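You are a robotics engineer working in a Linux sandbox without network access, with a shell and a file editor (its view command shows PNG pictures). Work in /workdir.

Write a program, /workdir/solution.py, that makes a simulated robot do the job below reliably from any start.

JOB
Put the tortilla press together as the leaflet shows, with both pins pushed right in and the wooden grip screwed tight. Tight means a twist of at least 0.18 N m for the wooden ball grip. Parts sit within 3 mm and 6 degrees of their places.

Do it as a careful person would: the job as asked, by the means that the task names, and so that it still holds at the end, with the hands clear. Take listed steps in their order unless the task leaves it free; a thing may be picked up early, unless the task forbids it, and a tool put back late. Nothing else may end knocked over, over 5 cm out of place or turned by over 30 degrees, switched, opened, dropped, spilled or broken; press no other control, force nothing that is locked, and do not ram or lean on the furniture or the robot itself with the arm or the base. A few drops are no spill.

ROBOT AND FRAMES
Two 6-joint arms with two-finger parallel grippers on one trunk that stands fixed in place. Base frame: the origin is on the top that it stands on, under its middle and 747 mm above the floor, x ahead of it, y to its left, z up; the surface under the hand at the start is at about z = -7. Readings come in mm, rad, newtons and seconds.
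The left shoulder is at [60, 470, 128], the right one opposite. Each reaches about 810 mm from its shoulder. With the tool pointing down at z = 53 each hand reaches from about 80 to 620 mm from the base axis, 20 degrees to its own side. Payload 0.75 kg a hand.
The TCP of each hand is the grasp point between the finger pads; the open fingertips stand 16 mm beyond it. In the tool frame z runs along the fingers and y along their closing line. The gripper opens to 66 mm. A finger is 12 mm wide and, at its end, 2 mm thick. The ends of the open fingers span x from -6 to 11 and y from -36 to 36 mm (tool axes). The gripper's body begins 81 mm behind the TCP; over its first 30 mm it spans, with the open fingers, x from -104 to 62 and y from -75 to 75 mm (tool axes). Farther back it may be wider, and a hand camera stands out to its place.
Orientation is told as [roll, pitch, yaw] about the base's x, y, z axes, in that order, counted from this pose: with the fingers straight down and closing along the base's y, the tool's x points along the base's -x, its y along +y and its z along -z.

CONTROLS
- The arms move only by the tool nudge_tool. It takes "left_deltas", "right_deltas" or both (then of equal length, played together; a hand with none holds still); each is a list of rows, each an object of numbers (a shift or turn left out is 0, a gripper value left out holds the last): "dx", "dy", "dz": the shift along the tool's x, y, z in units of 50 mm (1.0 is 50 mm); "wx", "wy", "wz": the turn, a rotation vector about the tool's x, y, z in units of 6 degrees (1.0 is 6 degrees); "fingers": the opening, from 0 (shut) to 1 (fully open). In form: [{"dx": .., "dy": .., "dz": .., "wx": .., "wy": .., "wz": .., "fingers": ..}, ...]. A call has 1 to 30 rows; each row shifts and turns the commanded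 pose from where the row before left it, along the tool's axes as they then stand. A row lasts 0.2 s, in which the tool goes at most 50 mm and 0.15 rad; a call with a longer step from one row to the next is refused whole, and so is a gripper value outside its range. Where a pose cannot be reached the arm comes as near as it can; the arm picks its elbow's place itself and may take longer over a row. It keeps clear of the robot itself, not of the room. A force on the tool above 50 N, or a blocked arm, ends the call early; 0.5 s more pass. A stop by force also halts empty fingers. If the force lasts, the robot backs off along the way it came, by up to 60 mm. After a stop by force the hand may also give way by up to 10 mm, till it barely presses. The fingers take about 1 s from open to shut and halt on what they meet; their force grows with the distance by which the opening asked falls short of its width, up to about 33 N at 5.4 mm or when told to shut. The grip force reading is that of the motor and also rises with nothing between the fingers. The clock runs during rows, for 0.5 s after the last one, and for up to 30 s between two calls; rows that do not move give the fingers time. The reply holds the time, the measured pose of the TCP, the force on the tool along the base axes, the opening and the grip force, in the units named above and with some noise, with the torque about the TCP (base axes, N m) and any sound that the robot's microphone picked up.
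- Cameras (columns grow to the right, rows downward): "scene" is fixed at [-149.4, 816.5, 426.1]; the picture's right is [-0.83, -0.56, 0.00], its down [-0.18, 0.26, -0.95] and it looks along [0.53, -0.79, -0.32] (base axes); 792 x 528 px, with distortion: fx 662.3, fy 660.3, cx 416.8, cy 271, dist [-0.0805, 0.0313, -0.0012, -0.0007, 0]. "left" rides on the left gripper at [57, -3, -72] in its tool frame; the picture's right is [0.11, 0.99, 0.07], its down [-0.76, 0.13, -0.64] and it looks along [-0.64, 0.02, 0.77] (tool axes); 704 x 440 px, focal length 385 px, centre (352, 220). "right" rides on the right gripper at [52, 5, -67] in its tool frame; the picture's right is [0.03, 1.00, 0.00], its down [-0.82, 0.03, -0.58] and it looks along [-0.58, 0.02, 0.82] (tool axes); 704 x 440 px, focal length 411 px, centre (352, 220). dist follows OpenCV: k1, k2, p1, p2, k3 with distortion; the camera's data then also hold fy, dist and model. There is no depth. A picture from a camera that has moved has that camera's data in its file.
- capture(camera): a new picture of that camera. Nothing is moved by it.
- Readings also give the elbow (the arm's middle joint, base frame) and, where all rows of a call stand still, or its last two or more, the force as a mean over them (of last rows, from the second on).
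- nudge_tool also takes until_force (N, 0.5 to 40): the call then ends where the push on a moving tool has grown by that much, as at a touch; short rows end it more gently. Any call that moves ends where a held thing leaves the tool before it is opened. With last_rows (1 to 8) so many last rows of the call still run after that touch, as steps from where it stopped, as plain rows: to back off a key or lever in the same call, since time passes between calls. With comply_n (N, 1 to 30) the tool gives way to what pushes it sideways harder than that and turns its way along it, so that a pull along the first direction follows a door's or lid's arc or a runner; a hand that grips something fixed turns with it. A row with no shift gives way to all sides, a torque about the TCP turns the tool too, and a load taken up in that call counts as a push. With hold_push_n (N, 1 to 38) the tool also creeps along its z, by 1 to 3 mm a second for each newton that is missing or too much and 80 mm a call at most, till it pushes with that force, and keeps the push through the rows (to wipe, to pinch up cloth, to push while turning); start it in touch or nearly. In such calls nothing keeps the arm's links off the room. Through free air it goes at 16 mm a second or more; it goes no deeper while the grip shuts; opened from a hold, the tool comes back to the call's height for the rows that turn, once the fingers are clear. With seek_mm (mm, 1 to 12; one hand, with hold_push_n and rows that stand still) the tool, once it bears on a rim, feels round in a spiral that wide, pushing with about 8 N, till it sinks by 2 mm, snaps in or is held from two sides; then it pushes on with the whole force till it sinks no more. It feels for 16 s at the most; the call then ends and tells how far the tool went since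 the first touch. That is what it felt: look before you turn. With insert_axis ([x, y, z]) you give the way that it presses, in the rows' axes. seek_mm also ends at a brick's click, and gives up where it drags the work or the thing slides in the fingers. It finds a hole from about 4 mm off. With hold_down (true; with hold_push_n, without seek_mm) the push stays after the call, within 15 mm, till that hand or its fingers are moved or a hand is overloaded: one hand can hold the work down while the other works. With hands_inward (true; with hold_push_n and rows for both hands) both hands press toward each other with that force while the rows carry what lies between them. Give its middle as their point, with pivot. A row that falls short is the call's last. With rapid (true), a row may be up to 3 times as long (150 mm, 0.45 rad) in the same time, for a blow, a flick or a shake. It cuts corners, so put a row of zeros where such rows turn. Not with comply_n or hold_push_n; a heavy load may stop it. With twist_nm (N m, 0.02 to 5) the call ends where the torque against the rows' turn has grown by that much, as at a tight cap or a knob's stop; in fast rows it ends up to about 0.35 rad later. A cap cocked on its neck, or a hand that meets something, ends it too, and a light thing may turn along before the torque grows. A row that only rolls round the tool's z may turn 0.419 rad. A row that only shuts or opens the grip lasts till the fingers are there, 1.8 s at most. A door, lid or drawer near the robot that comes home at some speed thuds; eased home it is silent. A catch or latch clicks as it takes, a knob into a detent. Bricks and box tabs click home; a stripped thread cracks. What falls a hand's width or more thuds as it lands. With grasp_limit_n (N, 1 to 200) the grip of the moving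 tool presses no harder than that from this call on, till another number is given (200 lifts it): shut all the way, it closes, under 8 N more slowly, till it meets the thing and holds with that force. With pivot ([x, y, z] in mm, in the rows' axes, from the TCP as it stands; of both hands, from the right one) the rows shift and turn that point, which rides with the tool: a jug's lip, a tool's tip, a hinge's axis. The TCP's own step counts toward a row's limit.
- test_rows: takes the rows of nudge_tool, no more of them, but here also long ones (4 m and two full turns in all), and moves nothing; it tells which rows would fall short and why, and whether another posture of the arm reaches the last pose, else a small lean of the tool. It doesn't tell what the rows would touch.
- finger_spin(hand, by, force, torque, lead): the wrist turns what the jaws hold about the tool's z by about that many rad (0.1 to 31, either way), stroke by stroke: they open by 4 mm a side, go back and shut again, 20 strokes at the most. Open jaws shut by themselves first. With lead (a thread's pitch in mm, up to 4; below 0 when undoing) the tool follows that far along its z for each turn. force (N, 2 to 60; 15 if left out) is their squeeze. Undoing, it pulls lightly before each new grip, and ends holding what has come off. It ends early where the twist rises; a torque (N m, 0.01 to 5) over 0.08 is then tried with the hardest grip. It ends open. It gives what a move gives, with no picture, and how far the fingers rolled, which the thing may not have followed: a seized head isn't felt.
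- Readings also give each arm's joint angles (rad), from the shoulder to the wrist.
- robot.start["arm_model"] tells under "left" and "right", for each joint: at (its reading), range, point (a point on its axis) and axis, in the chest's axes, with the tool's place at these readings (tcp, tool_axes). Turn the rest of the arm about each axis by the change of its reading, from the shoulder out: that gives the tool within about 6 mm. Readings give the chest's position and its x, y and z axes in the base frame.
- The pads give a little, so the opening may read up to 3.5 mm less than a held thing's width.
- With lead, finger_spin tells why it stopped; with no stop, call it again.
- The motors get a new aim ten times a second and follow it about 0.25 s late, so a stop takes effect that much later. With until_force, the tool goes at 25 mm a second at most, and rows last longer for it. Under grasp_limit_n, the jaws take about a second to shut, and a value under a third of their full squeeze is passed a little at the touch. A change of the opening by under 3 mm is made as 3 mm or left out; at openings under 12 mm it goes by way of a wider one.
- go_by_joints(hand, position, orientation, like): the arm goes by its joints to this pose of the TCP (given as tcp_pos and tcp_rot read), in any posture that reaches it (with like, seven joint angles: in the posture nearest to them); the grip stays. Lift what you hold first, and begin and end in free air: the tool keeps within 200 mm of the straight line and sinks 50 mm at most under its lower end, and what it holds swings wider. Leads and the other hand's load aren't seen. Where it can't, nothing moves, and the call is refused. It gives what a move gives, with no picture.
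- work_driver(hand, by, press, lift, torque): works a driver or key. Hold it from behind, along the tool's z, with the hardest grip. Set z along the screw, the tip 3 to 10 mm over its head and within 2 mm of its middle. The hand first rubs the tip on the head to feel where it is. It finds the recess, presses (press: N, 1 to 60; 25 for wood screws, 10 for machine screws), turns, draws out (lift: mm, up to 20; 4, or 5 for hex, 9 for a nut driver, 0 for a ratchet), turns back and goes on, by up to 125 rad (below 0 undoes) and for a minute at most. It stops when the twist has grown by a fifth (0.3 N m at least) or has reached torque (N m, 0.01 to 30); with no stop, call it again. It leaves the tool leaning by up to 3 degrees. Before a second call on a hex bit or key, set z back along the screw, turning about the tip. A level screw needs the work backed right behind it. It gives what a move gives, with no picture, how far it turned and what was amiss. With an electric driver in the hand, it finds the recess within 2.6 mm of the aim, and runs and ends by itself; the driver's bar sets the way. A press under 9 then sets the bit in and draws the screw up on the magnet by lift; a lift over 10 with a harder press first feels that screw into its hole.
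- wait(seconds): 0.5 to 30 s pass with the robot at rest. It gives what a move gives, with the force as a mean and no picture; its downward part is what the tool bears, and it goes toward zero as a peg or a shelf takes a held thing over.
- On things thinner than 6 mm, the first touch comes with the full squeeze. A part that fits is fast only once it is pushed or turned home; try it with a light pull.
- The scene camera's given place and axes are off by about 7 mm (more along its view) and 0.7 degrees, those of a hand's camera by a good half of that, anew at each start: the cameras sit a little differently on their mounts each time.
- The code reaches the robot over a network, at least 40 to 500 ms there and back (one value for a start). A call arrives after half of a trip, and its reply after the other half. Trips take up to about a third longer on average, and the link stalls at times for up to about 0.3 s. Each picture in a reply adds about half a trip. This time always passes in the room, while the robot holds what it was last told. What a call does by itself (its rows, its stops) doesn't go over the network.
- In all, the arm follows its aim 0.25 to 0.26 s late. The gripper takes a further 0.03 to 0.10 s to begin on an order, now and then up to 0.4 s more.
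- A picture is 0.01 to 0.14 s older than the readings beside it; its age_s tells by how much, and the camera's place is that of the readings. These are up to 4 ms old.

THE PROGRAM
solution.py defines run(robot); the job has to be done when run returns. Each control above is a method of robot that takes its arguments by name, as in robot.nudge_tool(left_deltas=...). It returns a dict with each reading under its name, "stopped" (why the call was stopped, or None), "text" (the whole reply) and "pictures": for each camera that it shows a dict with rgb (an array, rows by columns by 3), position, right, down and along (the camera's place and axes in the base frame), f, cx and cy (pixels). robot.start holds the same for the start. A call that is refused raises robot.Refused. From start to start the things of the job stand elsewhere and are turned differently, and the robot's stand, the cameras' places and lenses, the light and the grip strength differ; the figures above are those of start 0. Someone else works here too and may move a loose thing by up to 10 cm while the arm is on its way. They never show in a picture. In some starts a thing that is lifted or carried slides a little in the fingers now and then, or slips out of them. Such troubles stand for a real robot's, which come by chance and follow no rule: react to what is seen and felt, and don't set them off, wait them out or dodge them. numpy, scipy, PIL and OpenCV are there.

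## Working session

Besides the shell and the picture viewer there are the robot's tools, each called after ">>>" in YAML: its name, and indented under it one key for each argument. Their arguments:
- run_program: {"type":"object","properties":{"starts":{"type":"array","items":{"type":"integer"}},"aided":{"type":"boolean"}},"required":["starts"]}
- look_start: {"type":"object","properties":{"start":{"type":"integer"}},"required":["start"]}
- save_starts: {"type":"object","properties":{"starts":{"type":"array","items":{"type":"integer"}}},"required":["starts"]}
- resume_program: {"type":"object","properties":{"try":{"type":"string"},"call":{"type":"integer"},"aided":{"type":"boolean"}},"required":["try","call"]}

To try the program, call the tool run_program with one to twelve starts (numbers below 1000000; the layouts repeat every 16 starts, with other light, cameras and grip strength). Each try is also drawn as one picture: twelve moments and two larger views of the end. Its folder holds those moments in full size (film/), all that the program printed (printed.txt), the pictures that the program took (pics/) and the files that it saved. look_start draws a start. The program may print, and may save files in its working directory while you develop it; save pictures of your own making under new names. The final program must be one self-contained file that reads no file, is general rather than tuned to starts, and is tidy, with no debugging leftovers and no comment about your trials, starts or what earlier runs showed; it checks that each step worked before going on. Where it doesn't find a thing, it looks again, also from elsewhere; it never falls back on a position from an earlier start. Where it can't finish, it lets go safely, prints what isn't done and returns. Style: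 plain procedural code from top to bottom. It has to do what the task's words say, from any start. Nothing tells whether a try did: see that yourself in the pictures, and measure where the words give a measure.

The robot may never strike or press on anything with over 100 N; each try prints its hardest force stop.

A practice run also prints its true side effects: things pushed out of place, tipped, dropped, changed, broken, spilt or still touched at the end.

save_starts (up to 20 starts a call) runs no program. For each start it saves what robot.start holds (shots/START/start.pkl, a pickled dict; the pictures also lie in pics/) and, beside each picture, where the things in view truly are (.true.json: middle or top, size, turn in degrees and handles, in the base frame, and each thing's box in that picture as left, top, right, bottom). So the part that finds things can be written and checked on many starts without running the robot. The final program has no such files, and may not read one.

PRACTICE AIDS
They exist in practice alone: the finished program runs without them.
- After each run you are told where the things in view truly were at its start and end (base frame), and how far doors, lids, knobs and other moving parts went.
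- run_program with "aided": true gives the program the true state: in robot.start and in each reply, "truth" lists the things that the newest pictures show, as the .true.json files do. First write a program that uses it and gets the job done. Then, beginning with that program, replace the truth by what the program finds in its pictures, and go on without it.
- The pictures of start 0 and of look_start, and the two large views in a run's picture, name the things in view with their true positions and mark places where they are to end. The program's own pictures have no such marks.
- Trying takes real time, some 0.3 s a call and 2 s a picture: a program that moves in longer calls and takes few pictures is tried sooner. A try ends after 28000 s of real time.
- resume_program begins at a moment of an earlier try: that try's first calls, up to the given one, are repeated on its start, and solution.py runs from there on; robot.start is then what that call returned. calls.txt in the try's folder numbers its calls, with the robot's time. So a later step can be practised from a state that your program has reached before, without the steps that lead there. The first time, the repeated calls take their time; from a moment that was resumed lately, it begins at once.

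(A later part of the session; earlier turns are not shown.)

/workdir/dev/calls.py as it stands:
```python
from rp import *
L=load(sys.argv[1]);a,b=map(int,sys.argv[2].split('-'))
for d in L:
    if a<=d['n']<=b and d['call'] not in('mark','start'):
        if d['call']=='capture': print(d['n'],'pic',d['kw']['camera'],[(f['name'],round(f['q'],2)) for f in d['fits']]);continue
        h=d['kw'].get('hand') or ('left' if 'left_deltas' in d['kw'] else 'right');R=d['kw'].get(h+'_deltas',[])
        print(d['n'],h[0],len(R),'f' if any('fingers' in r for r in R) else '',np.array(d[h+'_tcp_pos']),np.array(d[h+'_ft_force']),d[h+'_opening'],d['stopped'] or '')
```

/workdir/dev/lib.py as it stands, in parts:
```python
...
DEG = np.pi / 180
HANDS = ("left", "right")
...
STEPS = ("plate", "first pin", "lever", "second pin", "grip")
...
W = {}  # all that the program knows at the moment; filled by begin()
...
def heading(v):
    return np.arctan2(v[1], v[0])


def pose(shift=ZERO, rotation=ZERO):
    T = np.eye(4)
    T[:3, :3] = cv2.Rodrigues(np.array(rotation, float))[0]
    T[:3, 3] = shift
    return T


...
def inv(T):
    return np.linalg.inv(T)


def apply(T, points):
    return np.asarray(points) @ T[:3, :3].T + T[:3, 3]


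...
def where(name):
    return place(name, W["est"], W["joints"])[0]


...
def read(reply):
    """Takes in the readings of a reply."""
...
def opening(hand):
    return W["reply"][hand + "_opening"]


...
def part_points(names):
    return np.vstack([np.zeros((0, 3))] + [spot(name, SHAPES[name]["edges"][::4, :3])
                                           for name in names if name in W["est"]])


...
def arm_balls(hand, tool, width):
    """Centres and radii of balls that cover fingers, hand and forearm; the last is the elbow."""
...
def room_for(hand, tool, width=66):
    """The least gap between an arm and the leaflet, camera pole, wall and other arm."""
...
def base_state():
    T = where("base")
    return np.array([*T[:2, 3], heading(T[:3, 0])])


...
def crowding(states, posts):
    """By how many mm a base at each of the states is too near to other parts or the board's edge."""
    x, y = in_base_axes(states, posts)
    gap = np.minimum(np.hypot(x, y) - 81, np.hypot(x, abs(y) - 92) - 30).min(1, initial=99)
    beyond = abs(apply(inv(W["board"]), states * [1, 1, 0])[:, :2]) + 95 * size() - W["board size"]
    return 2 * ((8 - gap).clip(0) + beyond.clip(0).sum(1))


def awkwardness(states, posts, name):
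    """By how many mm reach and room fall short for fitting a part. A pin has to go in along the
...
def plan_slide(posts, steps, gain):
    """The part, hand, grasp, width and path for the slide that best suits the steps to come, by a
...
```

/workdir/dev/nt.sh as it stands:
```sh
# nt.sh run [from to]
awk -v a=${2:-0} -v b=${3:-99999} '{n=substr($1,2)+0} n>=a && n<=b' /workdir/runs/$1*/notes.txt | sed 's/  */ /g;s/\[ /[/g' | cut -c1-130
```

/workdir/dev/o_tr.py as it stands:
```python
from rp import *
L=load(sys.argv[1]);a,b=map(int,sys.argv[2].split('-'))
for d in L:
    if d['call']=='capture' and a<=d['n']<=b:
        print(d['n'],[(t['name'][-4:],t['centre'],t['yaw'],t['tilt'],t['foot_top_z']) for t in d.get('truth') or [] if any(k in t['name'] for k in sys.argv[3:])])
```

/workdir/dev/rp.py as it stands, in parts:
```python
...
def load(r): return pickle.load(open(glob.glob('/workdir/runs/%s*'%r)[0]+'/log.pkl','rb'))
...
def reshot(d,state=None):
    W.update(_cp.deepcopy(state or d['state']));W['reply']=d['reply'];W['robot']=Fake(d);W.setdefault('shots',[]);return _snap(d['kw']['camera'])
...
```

```bash
cd /workdir/runs; for d in 04[1-5]_*; do a=$(grep -c 'blocked (' $d/notes.txt 2>/dev/null); b=$(grep -c 'leant' $d/notes.txt 2>/dev/null); c=$(grep -c 'would meet' $d/notes.txt 2>/dev/null); [ "$a$b$c" != "000" ] && echo $d $a $b $c; done; grep -h -E 'blocked \(|leant' 04[1-5]_*/notes.txt | cut -c1-160; cd ../dev; python3 calls.py 045_start156 99-109
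```

```text
041_start75 2 0 0
041_start77 2 0 0
041_start82 0 0 121
042_start85 7 0 0
042_start88 3 0 2
042_start91 2 0 0
044_start101 4 0 0
044_start104 3 0 1
044_start107 2 0 3
044_start108 0 1 2
044_start97 0 0 2
045_start124 1 1 0
045_start156 4 1 13
[225] blocked (7, 7) [ 0.6  0.6 10.1] [0.5 3.8 1.4]
[235] blocked (2.5, 2.5) [ 0.3  0.4 13.6] [-5.7 -9.7 19. ]
[665] blocked (16, 16) [-0.1  1.1  5. ] [-3.5 -6.7 -1. ]
[679] blocked (2.5, 2.5) [-0.   0.8 17.7] [-2.8 -3.7 18. ]
[146] blocked (7, 7) [-0.5 -1.1 13. ] [-6.9 -5.  15.6]
[155] blocked (2.5, 2.5) [-0.3  0.4 12.2] [-5.8 -1.8 12.3]
[173] blocked (-2.5, 9) [-0.2  1.9 12.2] [ 9.2 -5.6  4.9]
[202] blocked (7, 7) [ 0.7 -1.1 13.2] [-3.9 -3.2 11.9]
[210] blocked (2.5, 2.5) [ 0.3  0.  13. ] [-6.9 -2.9 14.9]
[219] blocked (-2.5, 9) [-0.   0.1 13.4] [-5.5 -5.3 14.6]
[228] blocked (9, -2.5) [0.2 1.  7.7] [-5.8 -1.  10.1]
[147] blocked (7, 7) [-0.5 -0.2  5.9] [ -6.9 -10.   11.5]
[158] blocked (2.5, 2.5) [-0.7 -0.5  5.7] [-6.8 -9.  13.9]
[176] blocked (-2.5, 9) [ 1.7 -2.3  5.9] [ -1.9 -21.1  20.6]
[354] blocked (7, 7) [ 0.8 -0.7 13.1] [-1.1 -7.7 14.1]
[371] blocked (2.5, 2.5) [2.  1.4 7.7] [14.4  7.7 -1.1]
[258] blocked (7, 7) [ 0.3 -0.4 14.6] [-5.2 -5.2 12.8]
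[268] blocked (2.5, 2.5) [-0.4  0.  14.7] [-5.  -4.6 12.1]
[275] blocked (-2.5, 9) [ 0.3 -1.2 14.4] [-4.7 -3.6 13.4]
[285] blocked (9, -2.5) [-0.1  0.3  8.7] [-9.9 -4.4 19.5]
[141] blocked (7, 7) [-1.2 -0.9  5.7] [-11.4 -15.3  17.2]
[154] blocked (2.5, 2.5) [0.7 0.6 5.7] [ -7.2 -11.7  20.6]
[173] blocked (-2.5, 9) [ 2.6 -1.3  6.1] [ 5.5 -9.8 17.4]
[200] blocked (7, 7) [-1.2  0.6  9.4] [-11.7   1.5  13.4]
[215] blocked (2.5, 2.5) [2.2 1.3 6.9] [14.9  5.6 -2.7]
[541] ! the right wrist leant on something, up to 4 N
[381] ! the right upper arm leant on something, up to 54 N | hardest press of base, trunk or arm so far: 53 N | stopped in row 8 (right hand): the arm was block
[102] ! stopped in row 24 (right hand): the arm was blocked (hand on the other arm); the commanded pose is now the measured one
[106] ! the left wrist leant on something, up to 16 N | stopped in row 9 (right hand): the arm was blocked (hand on the other arm); the commanded pose is now th
[273] ! stopped in row 24 (right hand): the arm was blocked (hand on the other arm); the commanded pose is now the measured one
[276] ! stopped in row 6 (right hand): the arm was blocked (hand on the other arm); the commanded pose is now the measured one
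99 pic left [('plate', 0.44)]
100 l 2  [352.8 236.2  80.3] [ 0.5 -0.6 -9. ] 12.0 
101 l 13  [298.2   1.2  87.6] [-4.4  7.  -5.5] 12.0 
102 r 24  [306.8 -77.3  98.1] [ 1.4  2.3 -2.8] 65.7 stopped in row 24 (right hand): the arm was blocked (hand on the other arm); the commanded pose is now the measured one
103 pic right [('plate', 0.37), ('base', 0.45)]
104 pic left [('plate', 0.37), ('base', 0.18)]
105 r 5  [304.7 -83.5 170.9] [ 1.7 -1.  -9.4] 65.9 
106 r 10  [311.1 -57.  201. ] [1.1 4.3 3.6] 65.5 stopped in row 9 (right hand): the arm was blocked (hand on the other arm); the commanded pose is now the measured one
107 pic right [('plate', 0.48), ('base', 0.0)]
108 pic left [('plate', 0.34), ('base', 0.42)]
109 l 8  [318.3  32.   78.4] [ 5.  -8.2 -5.3] 12.2 
```

View /workdir/runs/045_start156/film.png

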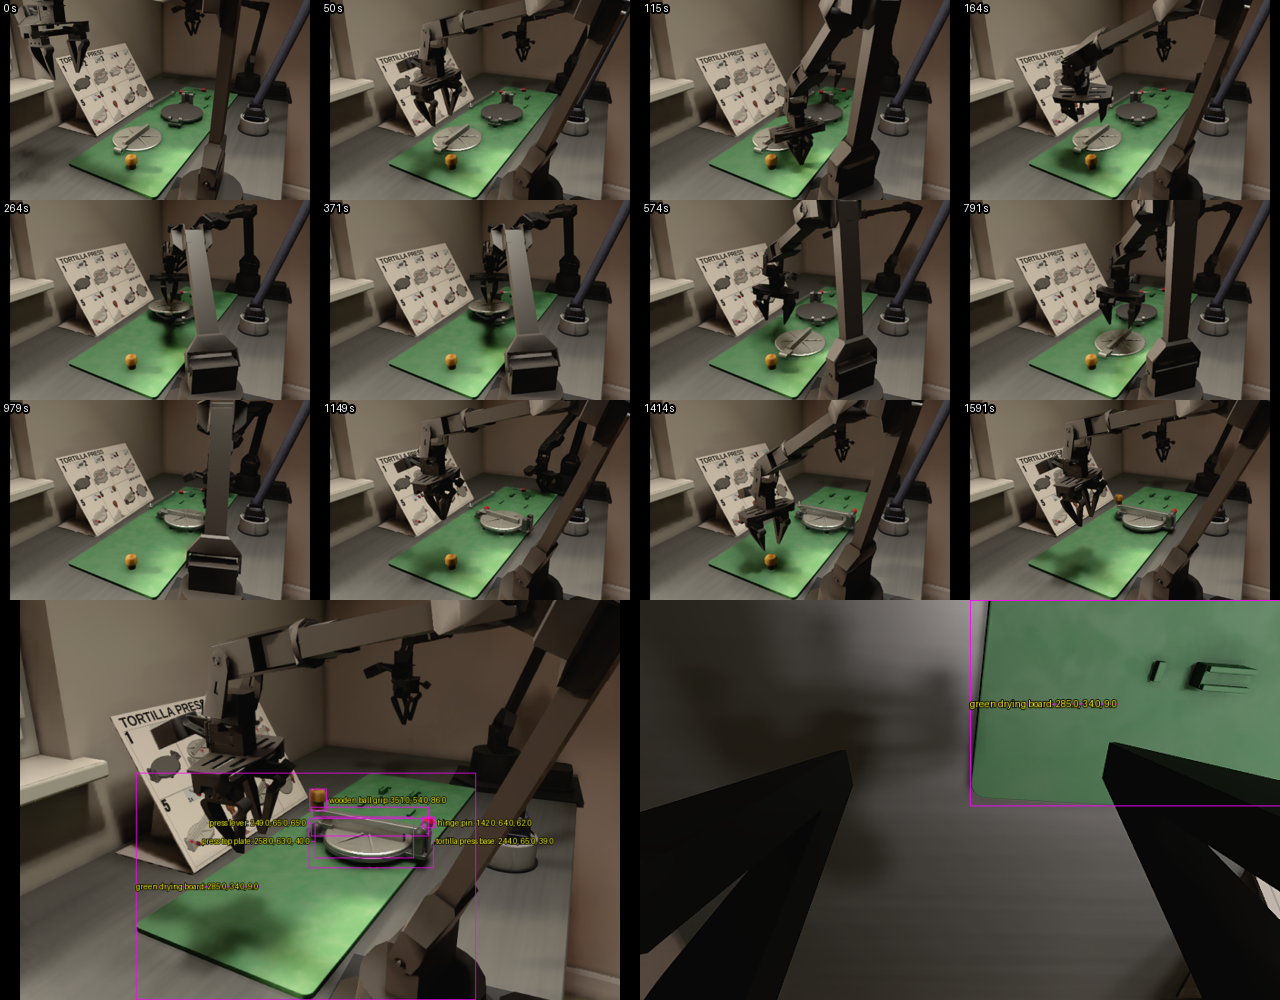

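```bash
cd /workdir/dev; grep -h 'leant' ../runs/045_start124/notes.txt; sh nt.sh 045_start124 340 420; python3 calls.py 045_start124 372-386; cat > o_hit.py <<'E'
from rp import *
for a in sys.argv[1:]:
    r,ns=a.split(':'); L=load(r)
    for n in map(int,ns.split(',')):
        d=[d for d in L if d['n']==n and d['call'] not in('mark',)][0]; c=[c for c in L if c['call']=='capture' and c['n']<=n][-1]
        W.update(_cp.deepcopy(c['state'])); read(d)
        print(r,n,d.get('stopped'))
        for h in HANDS: print('  ',h,'q',np.round(W['joints'][h],2).tolist(),'tcp',where(h)[:3,3],'elbow',d[h+'_elbow'],'room %.0f'%room_for(h,where(h),opening(h)))
        (A,ra),(B,rb)=(arm_balls(h,where(h),opening(h)) for h in HANDS)
        G=np.linalg.norm(A[:,None]-B,axis=2)-ra[:,None]-rb
        for k in np.argsort(G.ravel())[:4]:
            i,j=divmod(k,len(B)); print('   gap %.0f'%G[i,j],'left ball',apply(inv(where('left')),A[i]),'right ball',apply(inv(where('right')),B[j]),'| R in L',apply(inv(where('left')),B[j]),'L in R',apply(inv(where('right')),A[i]))
E
python3 o_hit.py 045_start156:102,106,273,276 045_start124:381 044_start108:541
```

```text
[381] ! the right upper arm leant on something, up to 54 N | hardest press of base, trunk or arm so far: 53 N | stopped in row 8 (right hand): the arm was blocked (upper arm on something outside); the commanded pose is now the measured one
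[342] between [-1.2 -1. 10. ]
[354] lies lever 15 [-1.4 -2. 2.4] [-0.1 0.1 0.6]
[354] == lever t=641
[360] located second pin True [-3.2 2. 0.4] [0. -0. 1.] [0.38, 0.39]
[362] not seen 362 second pin 0.03
[362] == setback t=660
[372] located base True [-0.3 -0.3 -0. ] [-0. 0. 1.] [0.35, 0.4]
[372] lies lever 37 [-0.6 0.2 -0.4] [0. -0.7 0.7]
[372] lies plate 37 [0.1 0.1 0.5] [0.1 -0.5 -2.4]
[372] == base known t=678
[376] located second pin True [-67.8 -4.1 1.3] [-0. 0. 1.] [0.33, 0.21]
[380] located second pin True [-0.7 0.1 -0.4] [-0. 0. 1.] [0.32, 0.29]
[381] ! the right upper arm leant on something, up to 54 N | hardest press of base, trunk or arm so far: 53 N | stopped in row 8 (
[383] ! hardest press of base, trunk or arm so far: 53 N
[384] ! hardest press of base, trunk or arm so far: 53 N
[385] ! hardest press of base, trunk or arm so far: 53 N
[386] ! hardest press of base, trunk or arm so far: 53 N
[387] ! hardest press of base, trunk or arm so far: 53 N
[388] ! hardest press of base, trunk or arm so far: 53 N
[389] ! hardest press of base, trunk or arm so far: 53 N
[390] ! hardest press of base, trunk or arm so far: 53 N
[390] closed on second pin -1.20 [0.6 -0. 0.5]
[391] ! hardest press of base, trunk or arm so far: 53 N
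[392] == second pin held t=718
[393] ! hardest press of base, trunk or arm so far: 53 N
[395] ! hardest press of base, trunk or arm so far: 53 N
[396] ! hardest press of base, trunk or arm so far: 53 N
[397] ! hardest press of base, trunk or arm so far: 53 N
[399] ! hardest press of base, trunk or arm so far: 53 N
[400] ! hardest press of base, trunk or arm so far: 53 N
[401] ! hardest press of base, trunk or arm so far: 53 N
[402] ! hardest press of base, trunk or arm so far: 53 N
[403] ! hardest press of base, trunk or arm so far: 53 N
[404] entered [3.3 -0.5 -0.4]
[405] ! hardest press of base, trunk or arm so far: 53 N
[406] push [-41.7 -0.1 -0.9] 6 [253.6 47.9 -110.4]
[407] ! hardest press of base, trunk or arm so far: 53 N
[408] push [-39.8 0.1 -0.2] 6 [253.6 48.7 -110.4]
[409] ! hardest press of base, trunk or arm so far: 53 N
[410] push [-36.2 0.1 -0.1] 7 [253.7 48.3 -110.4]
[411] ! hardest press of base, trunk or arm so far: 53 N
[412] push [-31.6 -0. -0.1] 8 [253.6 48.5 -110.4]
[413] ! hardest press of base, trunk or arm so far: 53 N
[414] push [-28. 0.1 -0.1] 8 [253.4 48.7 -110.4]
[415] ! hardest press of base, trunk or arm so far: 53 N
[416] push [-22.1 -0.1 -0.2] 7 [253.4 48.4 -110.4]
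[417] ! hardest press of base, trunk or arm so far: 53 N
[418] push [-15.6 -0.1 -0.1] 8 [253.5 48.8 -110.3]
[419] ! hardest press of base, trunk or arm so far: 53 N
[420] push [-8.9 -0.2 -0.3] 9 [253.6 48.5 -110.4]
372 pic right [('base', 0.4)]
373 r 22  [ 234.4 -401.1  107.9] [2.7 0.2 1.5] 65.9 
374 pic right []
375 r 15  [ 235.7 -339.6  129.9] [-1.4 -2.7 -1.9] 65.9 
376 pic right []
377 r 19  [ 204.6 -411.5  115.6] [ 3.3 -0.1  0.8] 65.9 
378 pic right []
379 r 16  [ 197.8 -343.9  133. ] [-0.9 -2.1 -2.1] 65.9 
380 pic right []
381 r 8  [ 192.9 -348.8   76.1] [-1.7 -1.  -2. ] 65.9 stopped in row 8 (right hand): the arm was blocked (upper arm on something outside); the commanded pose is now the measured one
382 pic right [('second pin', 0.33)]
383 r 2 f [ 192.4 -348.5   76.4] [-0.4 -0.6 -1.2] 31.9 
384 r 6  [ 192.4 -343.7   42.5] [1.1 0.4 2.2] 31.9 
385 r 5  [ 190.2 -345.    36.3] [-1.5 -2.1 -1.7] 31.9 
386 r 4  [ 191.2 -345.7   31.3] [-2.4 -3.2 -0.3] 31.9 
045_start156 102 stopped in row 24 (right hand): the arm was blocked (hand on the other arm); the commanded pose is now the measured one
   left q [-1.09, 0.7, 1.01, 0.02, 1.54, 0.05] tcp [310.9  14.4  75.3] elbow [171.9, 258.2, 318.0] room -1
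   right q [1.25, 0.17, 2.08, -1.31, 0.62, 1.77] tcp [309.4 -71.6  97.4] elbow [94.0, -365.1, 413.0] room -1
   gap -1 left ball [  0. -50. -97.] right ball [ -4.   56.9 -58. ] | R in L [-23.3 -81.6 -61.5] L in R [-55.5  68.4 -55.1]
   gap 0 left ball [ -4.  -30.1 -58. ] right ball [ -2.   48.8 -35. ] | R in L [-30.9 -63.6 -46.9] L in R [-37.   67.5 -15.3]
   gap 7 left ball [ -4.  -30.1 -58. ] right ball [  0.   41.8 -15. ] | R in L [-37.6 -48.1 -33.9] L in R [-37.   67.5 -15.3]
   gap 7 left ball [ -4.  -30.1 -58. ] right ball [ -4.   56.9 -58. ] | R in L [-23.3 -81.6 -61.5] L in R [-37.   67.5 -15.3]
045_start156 106 stopped in row 9 (right hand): the arm was blocked (hand on the other arm); the commanded pose is now the measured one
   left q [-1.05, 0.69, 1.01, 0.03, 1.56, 0.08] tcp [326.7  28.1  84. ] elbow [177.9, 264.9, 320.9] room -12
   right q [1.23, 0.28, 1.38, -0.53, 1.32, 1.0] tcp [317.2 -54.5 200.5] elbow [108.1, -337.2, 398.7] room -12
   gap -12 left ball [   0.    0. -200.] right ball [ -75.   -0. -108.] | R in L [ -23.2  -25.3 -250.8] L in R [-73.1  38.7 -60.6]
   gap -11 left ball [   0.    0. -150.] right ball [ -2.   48.7 -35. ] | R in L [  -2.9  -47.8 -140.7] L in R [-48.1  52.9 -19.7]
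   gap -10 left ball [  0. -50. -97.] right ball [  0.   41.7 -15. ] | R in L [ -15.5  -40.1 -125.3] L in R [21.6 63.7 -1.2]
   gap -6 left ball [  0. -50. -97.] right ball [ -2.   48.7 -35. ] | R in L [  -2.9  -47.8 -140.7] L in R [21.6 63.7 -1.2]
045_start156 273 stopped in row 24 (right hand): the arm was blocked (hand on the other arm); the commanded pose is now the measured one
   left q [-1.08, 0.75, 0.92, 0.02, 1.6, 0.06] tcp [313.8   8.9  76. ] elbow [176.8, 251.1, 305.9] room -1
   right q [1.24, 0.17, 2.09, -1.29, 0.62, 1.75] tcp [313.8 -78.5  96.8] elbow [94.9, -367.1, 414.1] room -1
   gap -1 left ball [  0. -50. -97.] right ball [ -4.   56.9 -58. ] | R in L [-23.3 -79.7 -60. ] L in R [-55.7  67.7 -58. ]
   gap -0 left ball [ -4.  -30.1 -58. ] right ball [ -2.   48.9 -35. ] | R in L [-31.5 -61.8 -45.6] L in R [-37.3  68.2 -18. ]
   gap 5 left ball [ -4.  -30.1 -58. ] right ball [ -4.   56.9 -58. ] | R in L [-23.3 -79.7 -60. ] L in R [-37.3  68.2 -18. ]
   gap 8 left ball [ -4.  -30.1 -58. ] right ball [  0.   41.9 -15. ] | R in L [-38.7 -46.3 -32.9] L in R [-37.3  68.2 -18. ]
045_start156 276 stopped in row 6 (right hand): the arm was blocked (hand on the other arm); the commanded pose is now the measured one
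   left q [-1.07, 0.75, 0.95, 0.03, 1.64, 0.12] tcp [314.3  24.2  69.8] elbow [178.9, 250.9, 306.0] room -1
   right q [1.25, 0.23, 2.05, -1.34, 0.62, 1.82] tcp [314.1 -62.2  86.7] elbow [99.0, -350.9, 406.9] room -1
   gap -1 left ball [ -4.  -30.1 -58. ] right ball [ -2.   48.8 -35. ] | R in L [-31.5 -60.4 -44.3] L in R [-38.6  65.5 -19.5]
   gap -0 left ball [  0. -50. -97.] right ball [ -4.   56.8 -58. ] | R in L [-23.5 -78.9 -58.1] L in R [-57.3  64.  -59.2]
   gap 5 left ball [ -4.  -30.1 -58. ] right ball [ -4.   56.8 -58. ] | R in L [-23.5 -78.9 -58.1] L in R [-38.6  65.5 -19.5]
   gap 8 left ball [ -4.  -30.1 -58. ] right ball [  0.   41.8 -15. ] | R in L [-38.5 -44.5 -32. ] L in R [-38.6  65.5 -19.5]
045_start124 381 stopped in row 8 (right hand): the arm was blocked (upper arm on something outside); the commanded pose is now the measured one
   left q [-0.24, -0.35, 2.15, -0.04, 1.36, -0.34] tcp [298.9 398.3 165.1] elbow [13.0, 480.9, 430.2] room 182
   right q [0.96, -0.58, 2.64, -0.24, 0.96, 1.05] tcp [ 196.8 -348.3   77.3] elbow [-5.0, -563.9, 411.9] room -19
   gap 602 left ball [ -4.  -56.9 -58. ] right ball [  0.  50. -97.] | R in L [ 131.1 -694.1   23.1] L in R [-172.   682.7 -128.2]
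   gap 604 left ball [ -4.  -56.9 -58. ] right ball [ -4.   56.9 -58. ] | R in L [ 117.  -686.4   59.6] L in R [-172.   682.7 -128.2]
   gap 608 left ball [  0. -50. -97.] right ball [  0.  50. -97.] | R in L [ 131.1 -694.1   23.1] L in R [-178.9  690.1 -166.7]
   gap 611 left ball [ -2. -49. -35.] right ball [  0.  50. -97.] | R in L [ 131.1 -694.1   23.1] L in R [-164.2  690.6 -106.4]
044_start108 541 None
   left q [-1.08, 0.43, 0.89, -0.12, 1.61, 0.36] tcp [283.2   5.3 262.6] elbow [145.0, 312.0, 376.0] room 150
   right q [0.26, -0.32, 2.13, 0.06, 1.34, 0.23] tcp [ 301.1 -397.9  164.5] elbow [25.1, -479.0, 432.1] room 66
   gap 271 left ball [ -75.    0. -108.] right ball [  0.  50. -97.] | R in L [-346.1   12.7   87.2] L in R [  16.4  364.8 -208.5]
   gap 292 left ball [ -75.    0. -108.] right ball [   0.    0. -200.] | R in L [-422.9   12.9    2.3] L in R [  16.4  364.8 -208.5]
   gap 297 left ball [ -75.    0. -108.] right ball [   0.    0. -150.] | R in L [-409.    12.6   50.3] L in R [  16.4  364.8 -208.5]
   gap 298 left ball [ -75.    0. -108.] right ball [ -4.   43.7 -58. ] | R in L [-341.3   16.3  126.4] L in R [  16.4  364.8 -208.5]
```

```bash
cd /workdir/dev; cat > /tmp/o.py <<'E'
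import sys; sys.path.insert(0,'/workdir/dev')
from rp import *
L=load('045_start156')
for n in (102,106,273,276):
    d=[d for d in L if d['n']==n and d['call']!='mark'][0]; p=[d for d in L if d['n']<n and d['call']=='nudge_tool'][-1]; c=[c for c in L if c['call']=='capture' and c['n']<=n][-1]
    W.update(_cp.deepcopy(c['state'])); read(p)
    T=where('right'); out=[]
    for r in d['kw']['right_deltas']:
        T=T@pose(50*np.array([r['dx'],r['dy'],r['dz']]),6*DEG*np.array([r['wx'],r['wy'],r['wz']])); out.append(round(room_for('right',T)))
    print(n,len(out),out,T[:3,3],'left',where('left')[:3,3],'base',base_state()/[1,1,DEG])
E
python3 /tmp/o.py; cd ../runs; grep -h 'hold down' 04[1-5]*/notes.txt | awk '{print $NF}' | sort -n | uniq -c | tr '\n' ';'; cd ../dev; cat > /tmp/o2.py <<'E'
import glob,pickle,numpy as np,collections
R=collections.defaultdict(list)
for f in sorted(glob.glob('/workdir/runs/04[1-5]*/log.pkl')):
    L=pickle.load(open(f,'rb')); s=int(f.split('start')[1].split('/')[0])
    E=np.array([d['right_elbow'] for d in L if 'right_elbow' in d]); P=np.array([d['right_tcp_pos'] for d in L if 'right_elbow' in d])
    R[s%16].append((s,round(E[:,1].min()),round(P[:,1].min())))
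for k in sorted(R): print(k,R[k])
E
python3 /tmp/o2.py; sh nt.sh 044_start108 520 560; python3 calls.py 044_start108 532-543
```

```text
102 24 [62, 62, 63, 65, 67, 70, 74, 79, 84, 85, 81, 69, 53, 38, 23, 11, 8, 7, 6, 2, 0, -3, 7, 26] [202.9  -6.4  78.4] left [305.5  -1.9  86.8] base [305.9  -4.9  21.9]
106 10 [-18, -27, -32, -25, -12, -3, -11, 3, 14, 17] [167.6  32.  217.3] left [311.4  12.6  78. ] base [305.9  -4.9  21.9]
273 24 [63, 62, 63, 64, 66, 69, 73, 77, 83, 87, 82, 66, 50, 34, 18, 8, 9, 10, 2, 3, 1, 1, 14, 28] [198.6  -7.1  80.9] left [308.1  -5.8  87.1] base [304.9  -5.   21.9]
276 6 [-1, 7, 6, 11, 20, 21] [206.6  22.5  88.9] left [313.8   8.9  76. ] base [304.9  -5.1  21.9]
      2 10;      1 11;      1 12;      4 13;      9 14;      5 15;      2 16;      2 17;      4 18;      7 19;      7 20;      2 21;      1 22;      2 23;      1 24;      1 25;      1 27;0 [(80, -516, -456), (96, -518, -469), (112, -519, -443)]
1 [(81, -492, -413), (97, -511, -423), (113, -509, -410)]
2 [(82, -533, -483), (82, -527, -405), (98, -547, -403), (114, -528, -407)]
3 [(83, -499, -404), (115, -513, -405)]
4 [(84, -504, -404), (100, -515, -405)]
5 [(85, -524, -421), (101, -519, -424)]
6 [(86, -510, -403), (86, -483, -402), (102, -513, -407)]
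7 [(87, -515, -406), (103, -511, -409)]
8 [(88, -526, -411), (104, -519, -414)]
9 [(73, -523, -472), (89, -520, -443), (105, -525, -444)]
10 [(74, -515, -406), (90, -516, -403), (106, -513, -406)]
11 [(75, -542, -467), (91, -565, -494), (107, -551, -432)]
12 [(76, -505, -407), (92, -543, -405), (108, -518, -449), (124, -564, -412), (140, -521, -405), (156, -525, -415)]
13 [(77, -515, -404), (93, -517, -403), (109, -518, -405)]
14 [(78, -528, -407), (94, -525, -425), (110, -527, -410)]
15 [(79, -527, -459), (95, -519, -457), (111, -514, -462)]
[521] closed on lever 0.10 [0.2 1. 0.4]
[523] == lever held t=1098
[538] closed on lever 0.90 [0.4 -0.7 0.8]
[541] ! the right wrist leant on something, up to 4 N
[542] == handed over t=1136
[548] not seen 547 lever 0.08
[548] not seen 548 base 0.00
[550] not seen 549 lever 0.09
[550] not seen 550 base 0.00
[560] not seen 560 base 0.00
[560] between [-1. -0.5 -2.4]
532 l 2 f [282.1  39.4 287.9] [-1.9  5.  -3.7] 27.7 
533 l 5  [282.6  22.3 272.6] [-1.1  3.2 -0.4] 27.7 
534 l 3  [281.6  21.3 267.1] [0.7 0.7 1.8] 27.7 
535 l 2  [282.2  19.9 262.8] [-0.7  2.9  0.2] 27.7 
536 l 3  [282.9  17.2 260.4] [-3.2  7.4 -3.6] 27.7 
537 l 3  [283.3  11.5 257.1] [-3.9  6.9 -4.1] 27.7 
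538 l 2 f [282.   10.6 257.3] [-4.3  6.6  0.4] 14.5 
539 r 2 f [278.8  23.4 221.2] [0.6 5.  0.7] 39.5 
540 r 7  [211.   22.1 216.4] [ 0.8 -6.   0.4] 39.5 
541 r 28  [ 301.2 -394.4  160.2] [3.8 1.2 1.5] 39.5 
542 pic left [('lever', 0.26)]
543 l 20  [231.3  -8.5 123.1] [ 0.5 -4.   1.9] 14.5 
```

```bash
cd /workdir/dev; for r in 045_start124 045_start140 045_start156 044_start108; do echo $r; sh nt.sh $r | grep -E 'slid|== (plate|setback)|lies plate' | head -12; done; cat o_vw.py | head -30
```

```text
045_start124
[40] slide [276.3 -1.7 4.6] ('right', -97, 7, array([293.8, -2.1]), 22)
[87] slid [296.5 -1.4 20.8]
[103] == plate held t=213
[133] lies plate 32 [-0.3 0.4 0.7] [0.1 -0.2 0.2]
[133] == plate t=252
[146] slide [298.1 -3.7 20.7] ('right', -97, 7, array([241.9, 62.9]), -93)
[192] lies plate 57 [-0.4 -0.4 0.5] [0.1 -0.1 -2.8]
[192] slid [232.8 79.8 -81.1]
[192] slide [232.8 79.8 -81.1] ('left', 102, 8, array([262.8, 49.8]), -111)
[237] lies plate 60 [0.8 -0.5 0.7] [0.2 -0.1 -2.8]
[237] slid [254.7 47.5 -110.8]
[362] == setback t=660
045_start140
[40] slide [278.5 -3.5 4.5] ('right', -97, 7, array([296. , -3.9]), 22)
[85] slid [297. -2.9 21.5]
[101] == plate held t=228
[129] lies plate 27 [0.3 -3.4 1.1] [0.1 -0.3 0. ]
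[129] == setback t=268
[157] == plate held t=331
[187] lies plate 28 [0.1 0.6 1.1] [0.2 -0.4 -0. ]
[187] == plate t=372
[204] slide [297.6 -3.9 21.5] ('right', -97, 7, array([241.4, 62.7]), -92)
[249] lies plate 48 [-1.1 0.5 0.7] [0.4 -0.4 -1.8]
[249] slid [233. 65.1 -89.8]
[249] slide [233. 65.1 -89.8] ('left', 102, 8, array([253. , 45.1]), -110)
045_start156
[40] slide [283.5 -3. 4.6] ('right', -98, 7, array([301. , -3.4]), 22)
[84] slid [305.9 -4.9 21.9]
[99] == plate held t=184
[216] == setback t=524
[241] == setback t=574
[270] == plate held t=624
[369] == setback t=737
[405] == plate held t=803
[426] lies plate 23 [-0.4 -0.2 0.6] [-0.2 -0.3 0.7]
[426] == plate t=828
[441] slide [303.4 -7.5 21.5] ('right', -98, 7, array([239.4, 48.7]), -92)
[488] lies plate 44 [-0.7 0.3 0.6] [0.1 -0.3 -2.5]
044_start108
[88] == setback t=222
[118] slide [272.1 -3.4 4.9] ('right', -97, 7, array([289.6, -3.8]), 22)
[162] slid [291.4 -3.8 20.2]
[177] == plate held t=416
[201] lies plate 22 [0.2 1.4 0.5] [-0.3 -0.3 -0.1]
[201] == plate t=448
[249] slide [294.1 -5.4 20. ] ('left', -99, 8, array([244.1, 74.6]), -110)
[295] lies plate 41 [0. 0.5 0.6] [-0.1 -0.1 -1.5]
[295] slid [197.9 38.3 -50. ]
[295] slide [197.9 38.3 -50. ] ('right', 99, 8, array([277.9, -1.7]), -115)
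[341] lies plate 49 [0.4 -0.1 0.5] [0. -0. -1.3]
[341] slid [267.9 -9.9 -111.4]
from rp import *
def aim(hand, target, bearing, dip, distance, room=20):
    changes = [(swing, nod, farther) for swing in range(-180, 180, 15) for nod in (0, -12, 12, -24, 24, 36) for farther in (0, -30, 40, 90, 150) if 12 * DEG < dip + nod * DEG < 85 * DEG]
    posts = obstacles(); others, radii = arm_balls(OTHER[hand], where(OTHER[hand]), opening(OTHER[hand])); held = [name for name, _ in W["held"].values()]; R=[]
    for c in changes:
        goal = view_pose(hand, target, bearing + c[0] * DEG, dip + c[1] * DEG, distance + c[2])
        if joint_margin(hand,goal)<0.03: continue
        sight = np.linspace((goal @ W["est"][hand + " camera"])[:3, 3], target, 12)[:-3, None]
        m=np.array([goal[2,3]-ground()-55,room_for(hand,goal)-room,gap_to(posts, *arm_balls(hand, goal, 66))-25,(np.linalg.norm(sight - others, axis=2) - radii).min()-5,99-199*any(behind(name, where(name), sight[0, 0], target[None])[0] for name in held)])
        R.append((m.min(),c,m.round()))
    R.sort(key=lambda r:-r[0]); T=where('base')
    print(run[-2:],tag,'diff %d'%(abs(wrap(heading(target-T[:3,3])-heading(SHOULDER[hand]-T[:3,3])))/DEG),'dist %d'%length((target-SHOULDER[hand])[:2]),'ok',sum(r[0]>0 for r in R),[r[1:] for r in R[:4]] if R[0][0]<0 else '')
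lib.aim_camera=aim
for run in sorted(sum([glob.glob('/workdir/runs/%s*'%a) for a in sys.argv[2:]],[])):
    L=pickle.load(open(run+'/log.pkl','rb')); tag=sys.argv[1]
    n=[d for d in L if d['call']=='mark' and d['tag']==tag+' held'][0]['n']
    d=[d for d in L if d['call']=='capture' and d['n']>n][0]; reshot(d)
    if hand_of(tag): look_on(tag,OTHER[hand_of(tag)],-0.3)
```

```bash
cd /workdir/dev; cat o_sl.py; cd ../runs; for d in 04[2-5]_*; do awk -v d=$d '/== plate held/{exit} /\] slide /{print d, $0}' $d/notes.txt; done | cut -c1-140
```

```text
# every slide: base shift, board shift, vertical force and height of the hand
from rp import *
import re
for run in sorted(sum([glob.glob('/workdir/runs/%s*'%a) for a in sys.argv[1:]],[])):
    if not os.path.exists(run+'/log.pkl'): continue
    L=pickle.load(open(run+'/log.pkl','rb')); T=open(run+'/notes.txt').read()
    for a,h,y,c,nm,b in re.findall(r"\[(\d+)\] slide [^\n]*\('(\w+)', (-?\d+),.*?\[(\d+)\] closed on (\w+).*?\[(\d+)\] slid",T,re.S):
        a,b,c=int(a),int(b),int(c)
        def tr(k,n): 
            v=[t['centre'] for d in L[1:] if d['n']<=n for t in d.get('truth') or [] if k in t['name']]; return np.array(v[-1][:2])
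        ds=[]
        for d in L:
            if d['call']=='nudge_tool' and d['n']>=c-1:
                if d['n']>c and any('fingers' in r for r in d['kw'][h+'_deltas']): break
                ds.append(d)
        print(run[-2:],c,h[0],nm[0],y,'base %2d board %2d'%(length(tr('base',b)-tr('base',a)),length(tr('board',b)-tr('board',a))),'fz',' '.join('%d'%d[h+'_ft_force'][2] for d in ds),'| z',' '.join('%.0f'%(d[h+'_tcp_pos'][2]-ds[0][h+'_tcp_pos'][2]) for d in ds[2:]))
042_start89 [40] slide [280.6 -58.8 -92.7] ('left', -93, 8, array([270.6, -48.8]), -98)
042_start89 [94] slide [ 299.4 -109.8  -96.3] ('right', -94, 8, array([259.4, -49.8]), -121)
042_start95 [40] slide [241.1 -81.1 -61.4] ('right', -91, 8, array([231.1, -61.1]), -76)
044_start105 [40] slide [277.4 -60.4 -93. ] ('left', -94, 8, array([267.4, -50.4]), -98)
044_start108 [118] slide [272.1  -3.4   4.9] ('right', -97, 7, array([289.6,  -3.8]), 22)
045_start111 [40] slide [240.3 -81.9 -61.1] ('right', -91, 8, array([230.3, -61.9]), -76)
045_start124 [40] slide [276.3  -1.7   4.6] ('right', -97, 7, array([293.8,  -2.1]), 22)
045_start140 [40] slide [278.5  -3.5   4.5] ('right', -97, 7, array([296. ,  -3.9]), 22)
045_start156 [40] slide [283.5  -3.    4.6] ('right', -98, 7, array([301. ,  -3.4]), 22)
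```

```bash
cd /workdir/dev; cat > o_ps.py <<'E'
from rp import *
import time
for a in sys.argv[1:]:
    r,n=a.split(':'); L=load(r); n=int(n)
    c=[c for c in L if c['call']=='capture' and c['n']>n][0]; reshot(c)
    steps=[s for s in STEPS if s not in W['fitted']]; posts=part_points(steps)
    print(r,base_state()/[1,1,DEG],'awk',[round(awkwardness(base_state()[None],posts,s)[0]) for s in steps])
    for k in (1,2,4):
        t=time.time(); p=plan_slide(posts[::2],steps[:k],5)
        if not p: print('  ',k,None); continue
        S=np.array([[*T[:2,3],heading(T[:3,0])] for T in p[4]])
        print('  ',k,p[1],round(p[2][1,3]),len(S),S[-1]/[1,1,DEG],'awk',[round(awkwardness(S[-1:],posts,s)[0]) for s in steps],'crowd',crowding(S,posts).round(),'%.0fs'%(time.time()-t))
E
python3 o_ps.py 042_start89:40 042_start95:40 044_start105:40 045_start124:40 045_start156:40
```

```text
042_start89 [280.6 -58.8 -92.7] awk [13, 51, 0, 6, 0]
   1 left -93 8 [270.6 -48.8 -97.7] awk [0, 38, 0, 0, 0] crowd [0. 0. 0. 0. 0. 0. 0. 0.] 0s
   2 left -93 8 [ 280.6  -28.8 -117.7] awk [0, 0, 0, 2, 0] crowd [0. 0. 0. 0. 0. 0. 0. 0.] 0s
   4 left -93 8 [ 290.6  -38.8 -117.7] awk [0, 1, 0, 0, 0] crowd [0. 0. 0. 0. 0. 0. 0. 0.] 0s
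042_start95 [241.1 -81.1 -61.4] awk [43, 102, 0, 73, 24]
   1 right -91 8 [231.1 -61.1 -76.4] awk [0, 71, 0, 31, 27] crowd [0. 0. 0. 0. 0. 0. 0. 0.] 0s
   2 right -88 8 [ 211.1  -41.1 -111.4] awk [0, 0, 0, 5, 53] crowd [0. 0. 0. 0. 0. 0. 0. 0.] 0s
   4 right -91 8 [ 231.1  -31.1 -111.4] awk [0, 0, 0, 0, 52] crowd [0. 0. 0. 0. 0. 0. 0. 0.] 0s
044_start105 [277.4 -60.4 -93. ] awk [13, 50, 0, 5, 77]
   1 left -94 8 [267.4 -50.4 -98. ] awk [0, 37, 0, 0, 71] crowd [0. 0. 0. 0. 0. 0. 0. 0.] 0s
   2 left -94 8 [ 287.4  -40.4 -118. ] awk [0, 0, 0, 0, 96] crowd [0. 0. 0. 0. 0. 0. 0. 0.] 0s
   4 left -94 8 [ 287.4  -40.4 -118. ] awk [0, 0, 0, 0, 96] crowd [0. 0. 0. 0. 0. 0. 0. 0.] 0s
045_start124 [276.3  -1.7   4.6] awk [37, 241, 56, 235, 0]
   1 right -97 7 [293.8  -2.1  22.1] awk [0, 270, 88, 276, 0] crowd [0. 0. 0. 0. 0. 0. 0.] 0s
   2 left -99 8 [ 246.3   78.3 -105.4] awk [0, 4, 19, 0, 0] crowd [0. 0. 0. 0. 0. 1. 0. 0.] 0s
   4 left -99 8 [ 246.3   78.3 -105.4] awk [0, 4, 19, 0, 0] crowd [0. 0. 0. 0. 0. 1. 0. 0.] 0s
045_start156 [283.5  -3.    4.6] awk [36, 244, 55, 236, 0]
   1 right -98 7 [301.   -3.4  22.1] awk [0, 273, 86, 278, 0] crowd [0. 0. 0. 0. 0. 0. 0.] 0s
   2 left -99 8 [ 253.5   87.  -110.4] awk [0, 0, 30, 0, 0] crowd [0. 0. 0. 0. 0. 0. 0. 0.] 0s
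   4 left -99 8 [ 243.5   67.  -100.4] awk [0, 14, 8, 0, 0] crowd [0. 0. 0. 0. 0. 0. 0. 0.] 0s
```

```bash
cd /workdir/dev; python3 calls.py 044_start108 266-284; python3 o_tr.py 044_start108 249-345 base lever | cut -c1-150 | head -30; python3 calls.py 045_start124 162-176
```

```text
266 l 2  [330.1 -90.8  87.8] [-3.   6.2 -1. ] 65.9 
267 l 3  [332.  -94.8  88.5] [-3.5 10.3 -0.7] 65.9 
268 l 3  [330.  -94.2  80.9] [-0.8  1.1  0.9] 65.9 
269 l 2  [329.4 -92.8  78.7] [-3.8  7.3 -0.4] 65.9 
270 l 3  [330.  -94.8  76.7] [-1.8  5.1  0.2] 65.9 
271 l 2  [330.3 -94.9  73.7] [ 1.2 -1.7  2.4] 65.9 
272 l 1  [328.8 -92.4  73. ] [-3.3  5.6 -1. ] 65.9 
273 l 1  [329.3 -93.9  73.5] [-3.7  8.4 -2.1] 65.9 
274 l 2 f [329.4 -95.5  74. ] [-1.7  7.7 -0.8] 51.9 
275 l 7  [308.4 -92.1  73. ] [ 10.7 -13.   -0.2] 52.5 
276 l 9  [254.6 -84.9  71. ] [10.8 -6.7 -2.3] 52.5 
277 l 8  [203.4 -73.7  69.3] [ 9.7 -8.5 -2. ] 48.9 
278 l 7  [156.6 -47.4  69.3] [  4.4 -10.9  -4.8] 48.9 
279 l 6  [145.  -12.3  88.7] [-0.2  1.3 -0.5] 0.0 stopped in row 6 (left hand): the held thing left the tool; the commanded pose is now the measured one
280 l 1  [144.9 -12.3  88.7] [-0.6  1.3  0. ] 0.0 
281 l 2 f [145.5 -12.1  88.5] [-1.3  2.4 -0.2] 65.7 
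282 l 5  [144.9 -12.  129.9] [-0.2  0.3 -2.6] 65.7 
283 r 3  [ 179.1 -310.4   28.5] [ 0.7 -0.8 -3.1] 5.0 
284 r 5  [ 178.  -308.9   76.1] [-0.2  0.6 -2.6] 5.0 
249 [('base', [295.0, -2.0, 39.0], 20.0, 0, [6.0, 71.0]), ('ever', [413.0, -130.0, 19.0], -8.0, 0, [6.0, 32.0])]
252 [('base', [295.0, -2.0, 39.0], 20.0, 0, [6.0, 71.0]), ('ever', [413.0, -130.0, 19.0], -8.0, 0, [6.0, 32.0])]
263 [('base', [295.0, -2.0, 39.0], 20.0, 0, [6.0, 71.0]), ('ever', [413.0, -130.0, 19.0], -8.0, 0, [6.0, 32.0])]
287 [('base', [199.0, 40.0, 39.0], -50.0, 0, [6.0, 71.0]), ('ever', [438.0, -133.0, 8.0], 83.0, 90, [-9.0, 24.0])]
289 [('base', [199.0, 40.0, 39.0], -50.0, 0, [6.0, 71.0]), ('ever', [438.0, -133.0, 8.0], 83.0, 90, [-9.0, 24.0])]
293 [('base', [199.0, 40.0, 39.0], -50.0, 0, [6.0, 71.0]), ('ever', [438.0, -133.0, 8.0], 83.0, 90, [-9.0, 24.0])]
295 [('base', [199.0, 40.0, 39.0], -50.0, 0, [6.0, 71.0]), ('ever', [438.0, -133.0, 8.0], 83.0, 90, [-9.0, 24.0])]
298 [('base', [199.0, 40.0, 39.0], -50.0, 0, [6.0, 71.0]), ('ever', [438.0, -133.0, 8.0], 83.0, 90, [-9.0, 24.0])]
308 [('base', [199.0, 40.0, 39.0], -50.0, 0, [6.0, 71.0]), ('ever', [438.0, -133.0, 8.0], 83.0, 90, [-9.0, 24.0])]
333 [('base', [269.0, -7.0, 39.0], -111.0, 0, [6.0, 71.0]), ('ever', [438.0, -133.0, 8.0], 83.0, 90, [-9.0, 24.0])]
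335 [('base', [269.0, -7.0, 39.0], -111.0, 0, [6.0, 71.0]), ('ever', [438.0, -133.0, 8.0], 83.0, 90, [-9.0, 24.0])]
339 [('base', [269.0, -7.0, 39.0], -111.0, 0, [6.0, 71.0]), ('ever', [438.0, -133.0, 8.0], 83.0, 90, [-9.0, 24.0])]
341 [('base', [269.0, -7.0, 39.0], -111.0, 0, [6.0, 71.0]), ('ever', [438.0, -133.0, 8.0], 83.0, 90, [-9.0, 24.0])]
344 [('base', [269.0, -7.0, 39.0], -111.0, 0, [6.0, 71.0]), ('ever', [438.0, -133.0, 8.0], 83.0, 90, [-9.0, 24.0])]
162 r 2 f [330.8 -99.1 114.1] [-2.8 -4.4 -1.2] 65.7 
163 r 4  [331.4 -95.3  93.1] [0.1 0.5 2.3] 65.7 
164 r 2  [331.3 -95.3  90. ] [0.1 0.9 1.9] 65.7 
165 r 3  [331.  -96.5  85.5] [-0.2 -0.2  0.8] 65.7 
166 r 3  [330.2 -96.8  79.1] [-2.1 -3.3  0.2] 65.7 
167 r 2  [330.6 -96.2  76.3] [-2.  -2.8  0.2] 65.7 
168 r 2 f [330.9 -96.2  74.9] [-3.6 -5.1 -0.4] 51.9 
169 r 7  [ 298.2 -108.1   73.4] [ 7.9  4.7 -0.6] 52.5 
170 r 8  [ 252.3 -102.    72.4] [7.8 0.5 0.7] 52.7 
171 r 8  [197.2 -76.9  74.6] [ 0.4 -3.4 -8.8] 52.1 
172 r 6  [167.2 -51.7  74. ] [-2.8 -8.3 -4.1] 52.3 
173 r 6  [145.6 -13.8  74. ] [ -5.2 -10.2  -2.9] 52.5 
174 r 6  [133.7  27.   76.9] [-7.  -7.6 -4.6] 52.7 
175 r 6  [143.9  66.5  77.9] [ -7.8 -10.6 -10.5] 49.6 
176 r 1  [144.2  66.9  77.4] [-3.8 12.3 -7.1] 49.4 
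```

```bash
cd /workdir/dev; cat > /tmp/o2.py <<'E'
import glob,pickle,numpy as np
for r in ('041_start75','042_start91','044_start107','044_start98','042_start92','045_start124'):
    L=pickle.load(open('/workdir/runs/%s/log.pkl'%r,'rb'))
    print(r,[(d['n'],round(d['right_elbow'][1]),[round(v) for v in d['right_tcp_pos']]) for d in L if d['call']=='nudge_tool' and d['right_elbow'][1]<-538][:14])
E
python3 /tmp/o2.py; grep -l -i "upper arm" /workdir/runs/0*/printed.txt /workdir/runs/0*/notes.txt 2>/dev/null
```

```text
041_start75 [(83, -542, [153, -328, 53]), (172, -539, [151, -327, 50])]
042_start91 [(87, -561, [101, -315, 50]), (88, -540, [97, -316, 31]), (118, -556, [96, -310, 70]), (254, -565, [72, -312, 49]), (255, -543, [68, -313, 30]), (284, -557, [67, -314, 64])]
044_start107 [(89, -551, [136, -326, 52]), (120, -548, [142, -322, 71])]
044_start98 [(88, -547, [70, -294, 53])]
042_start92 [(657, -543, [142, -325, 54]), (686, -539, [136, -325, 69])]
045_start124 [(381, -564, [193, -349, 76]), (383, -564, [192, -348, 76]), (384, -541, [192, -344, 42])]
/workdir/runs/010_start18/printed.txt
/workdir/runs/045_start124/notes.txt
```

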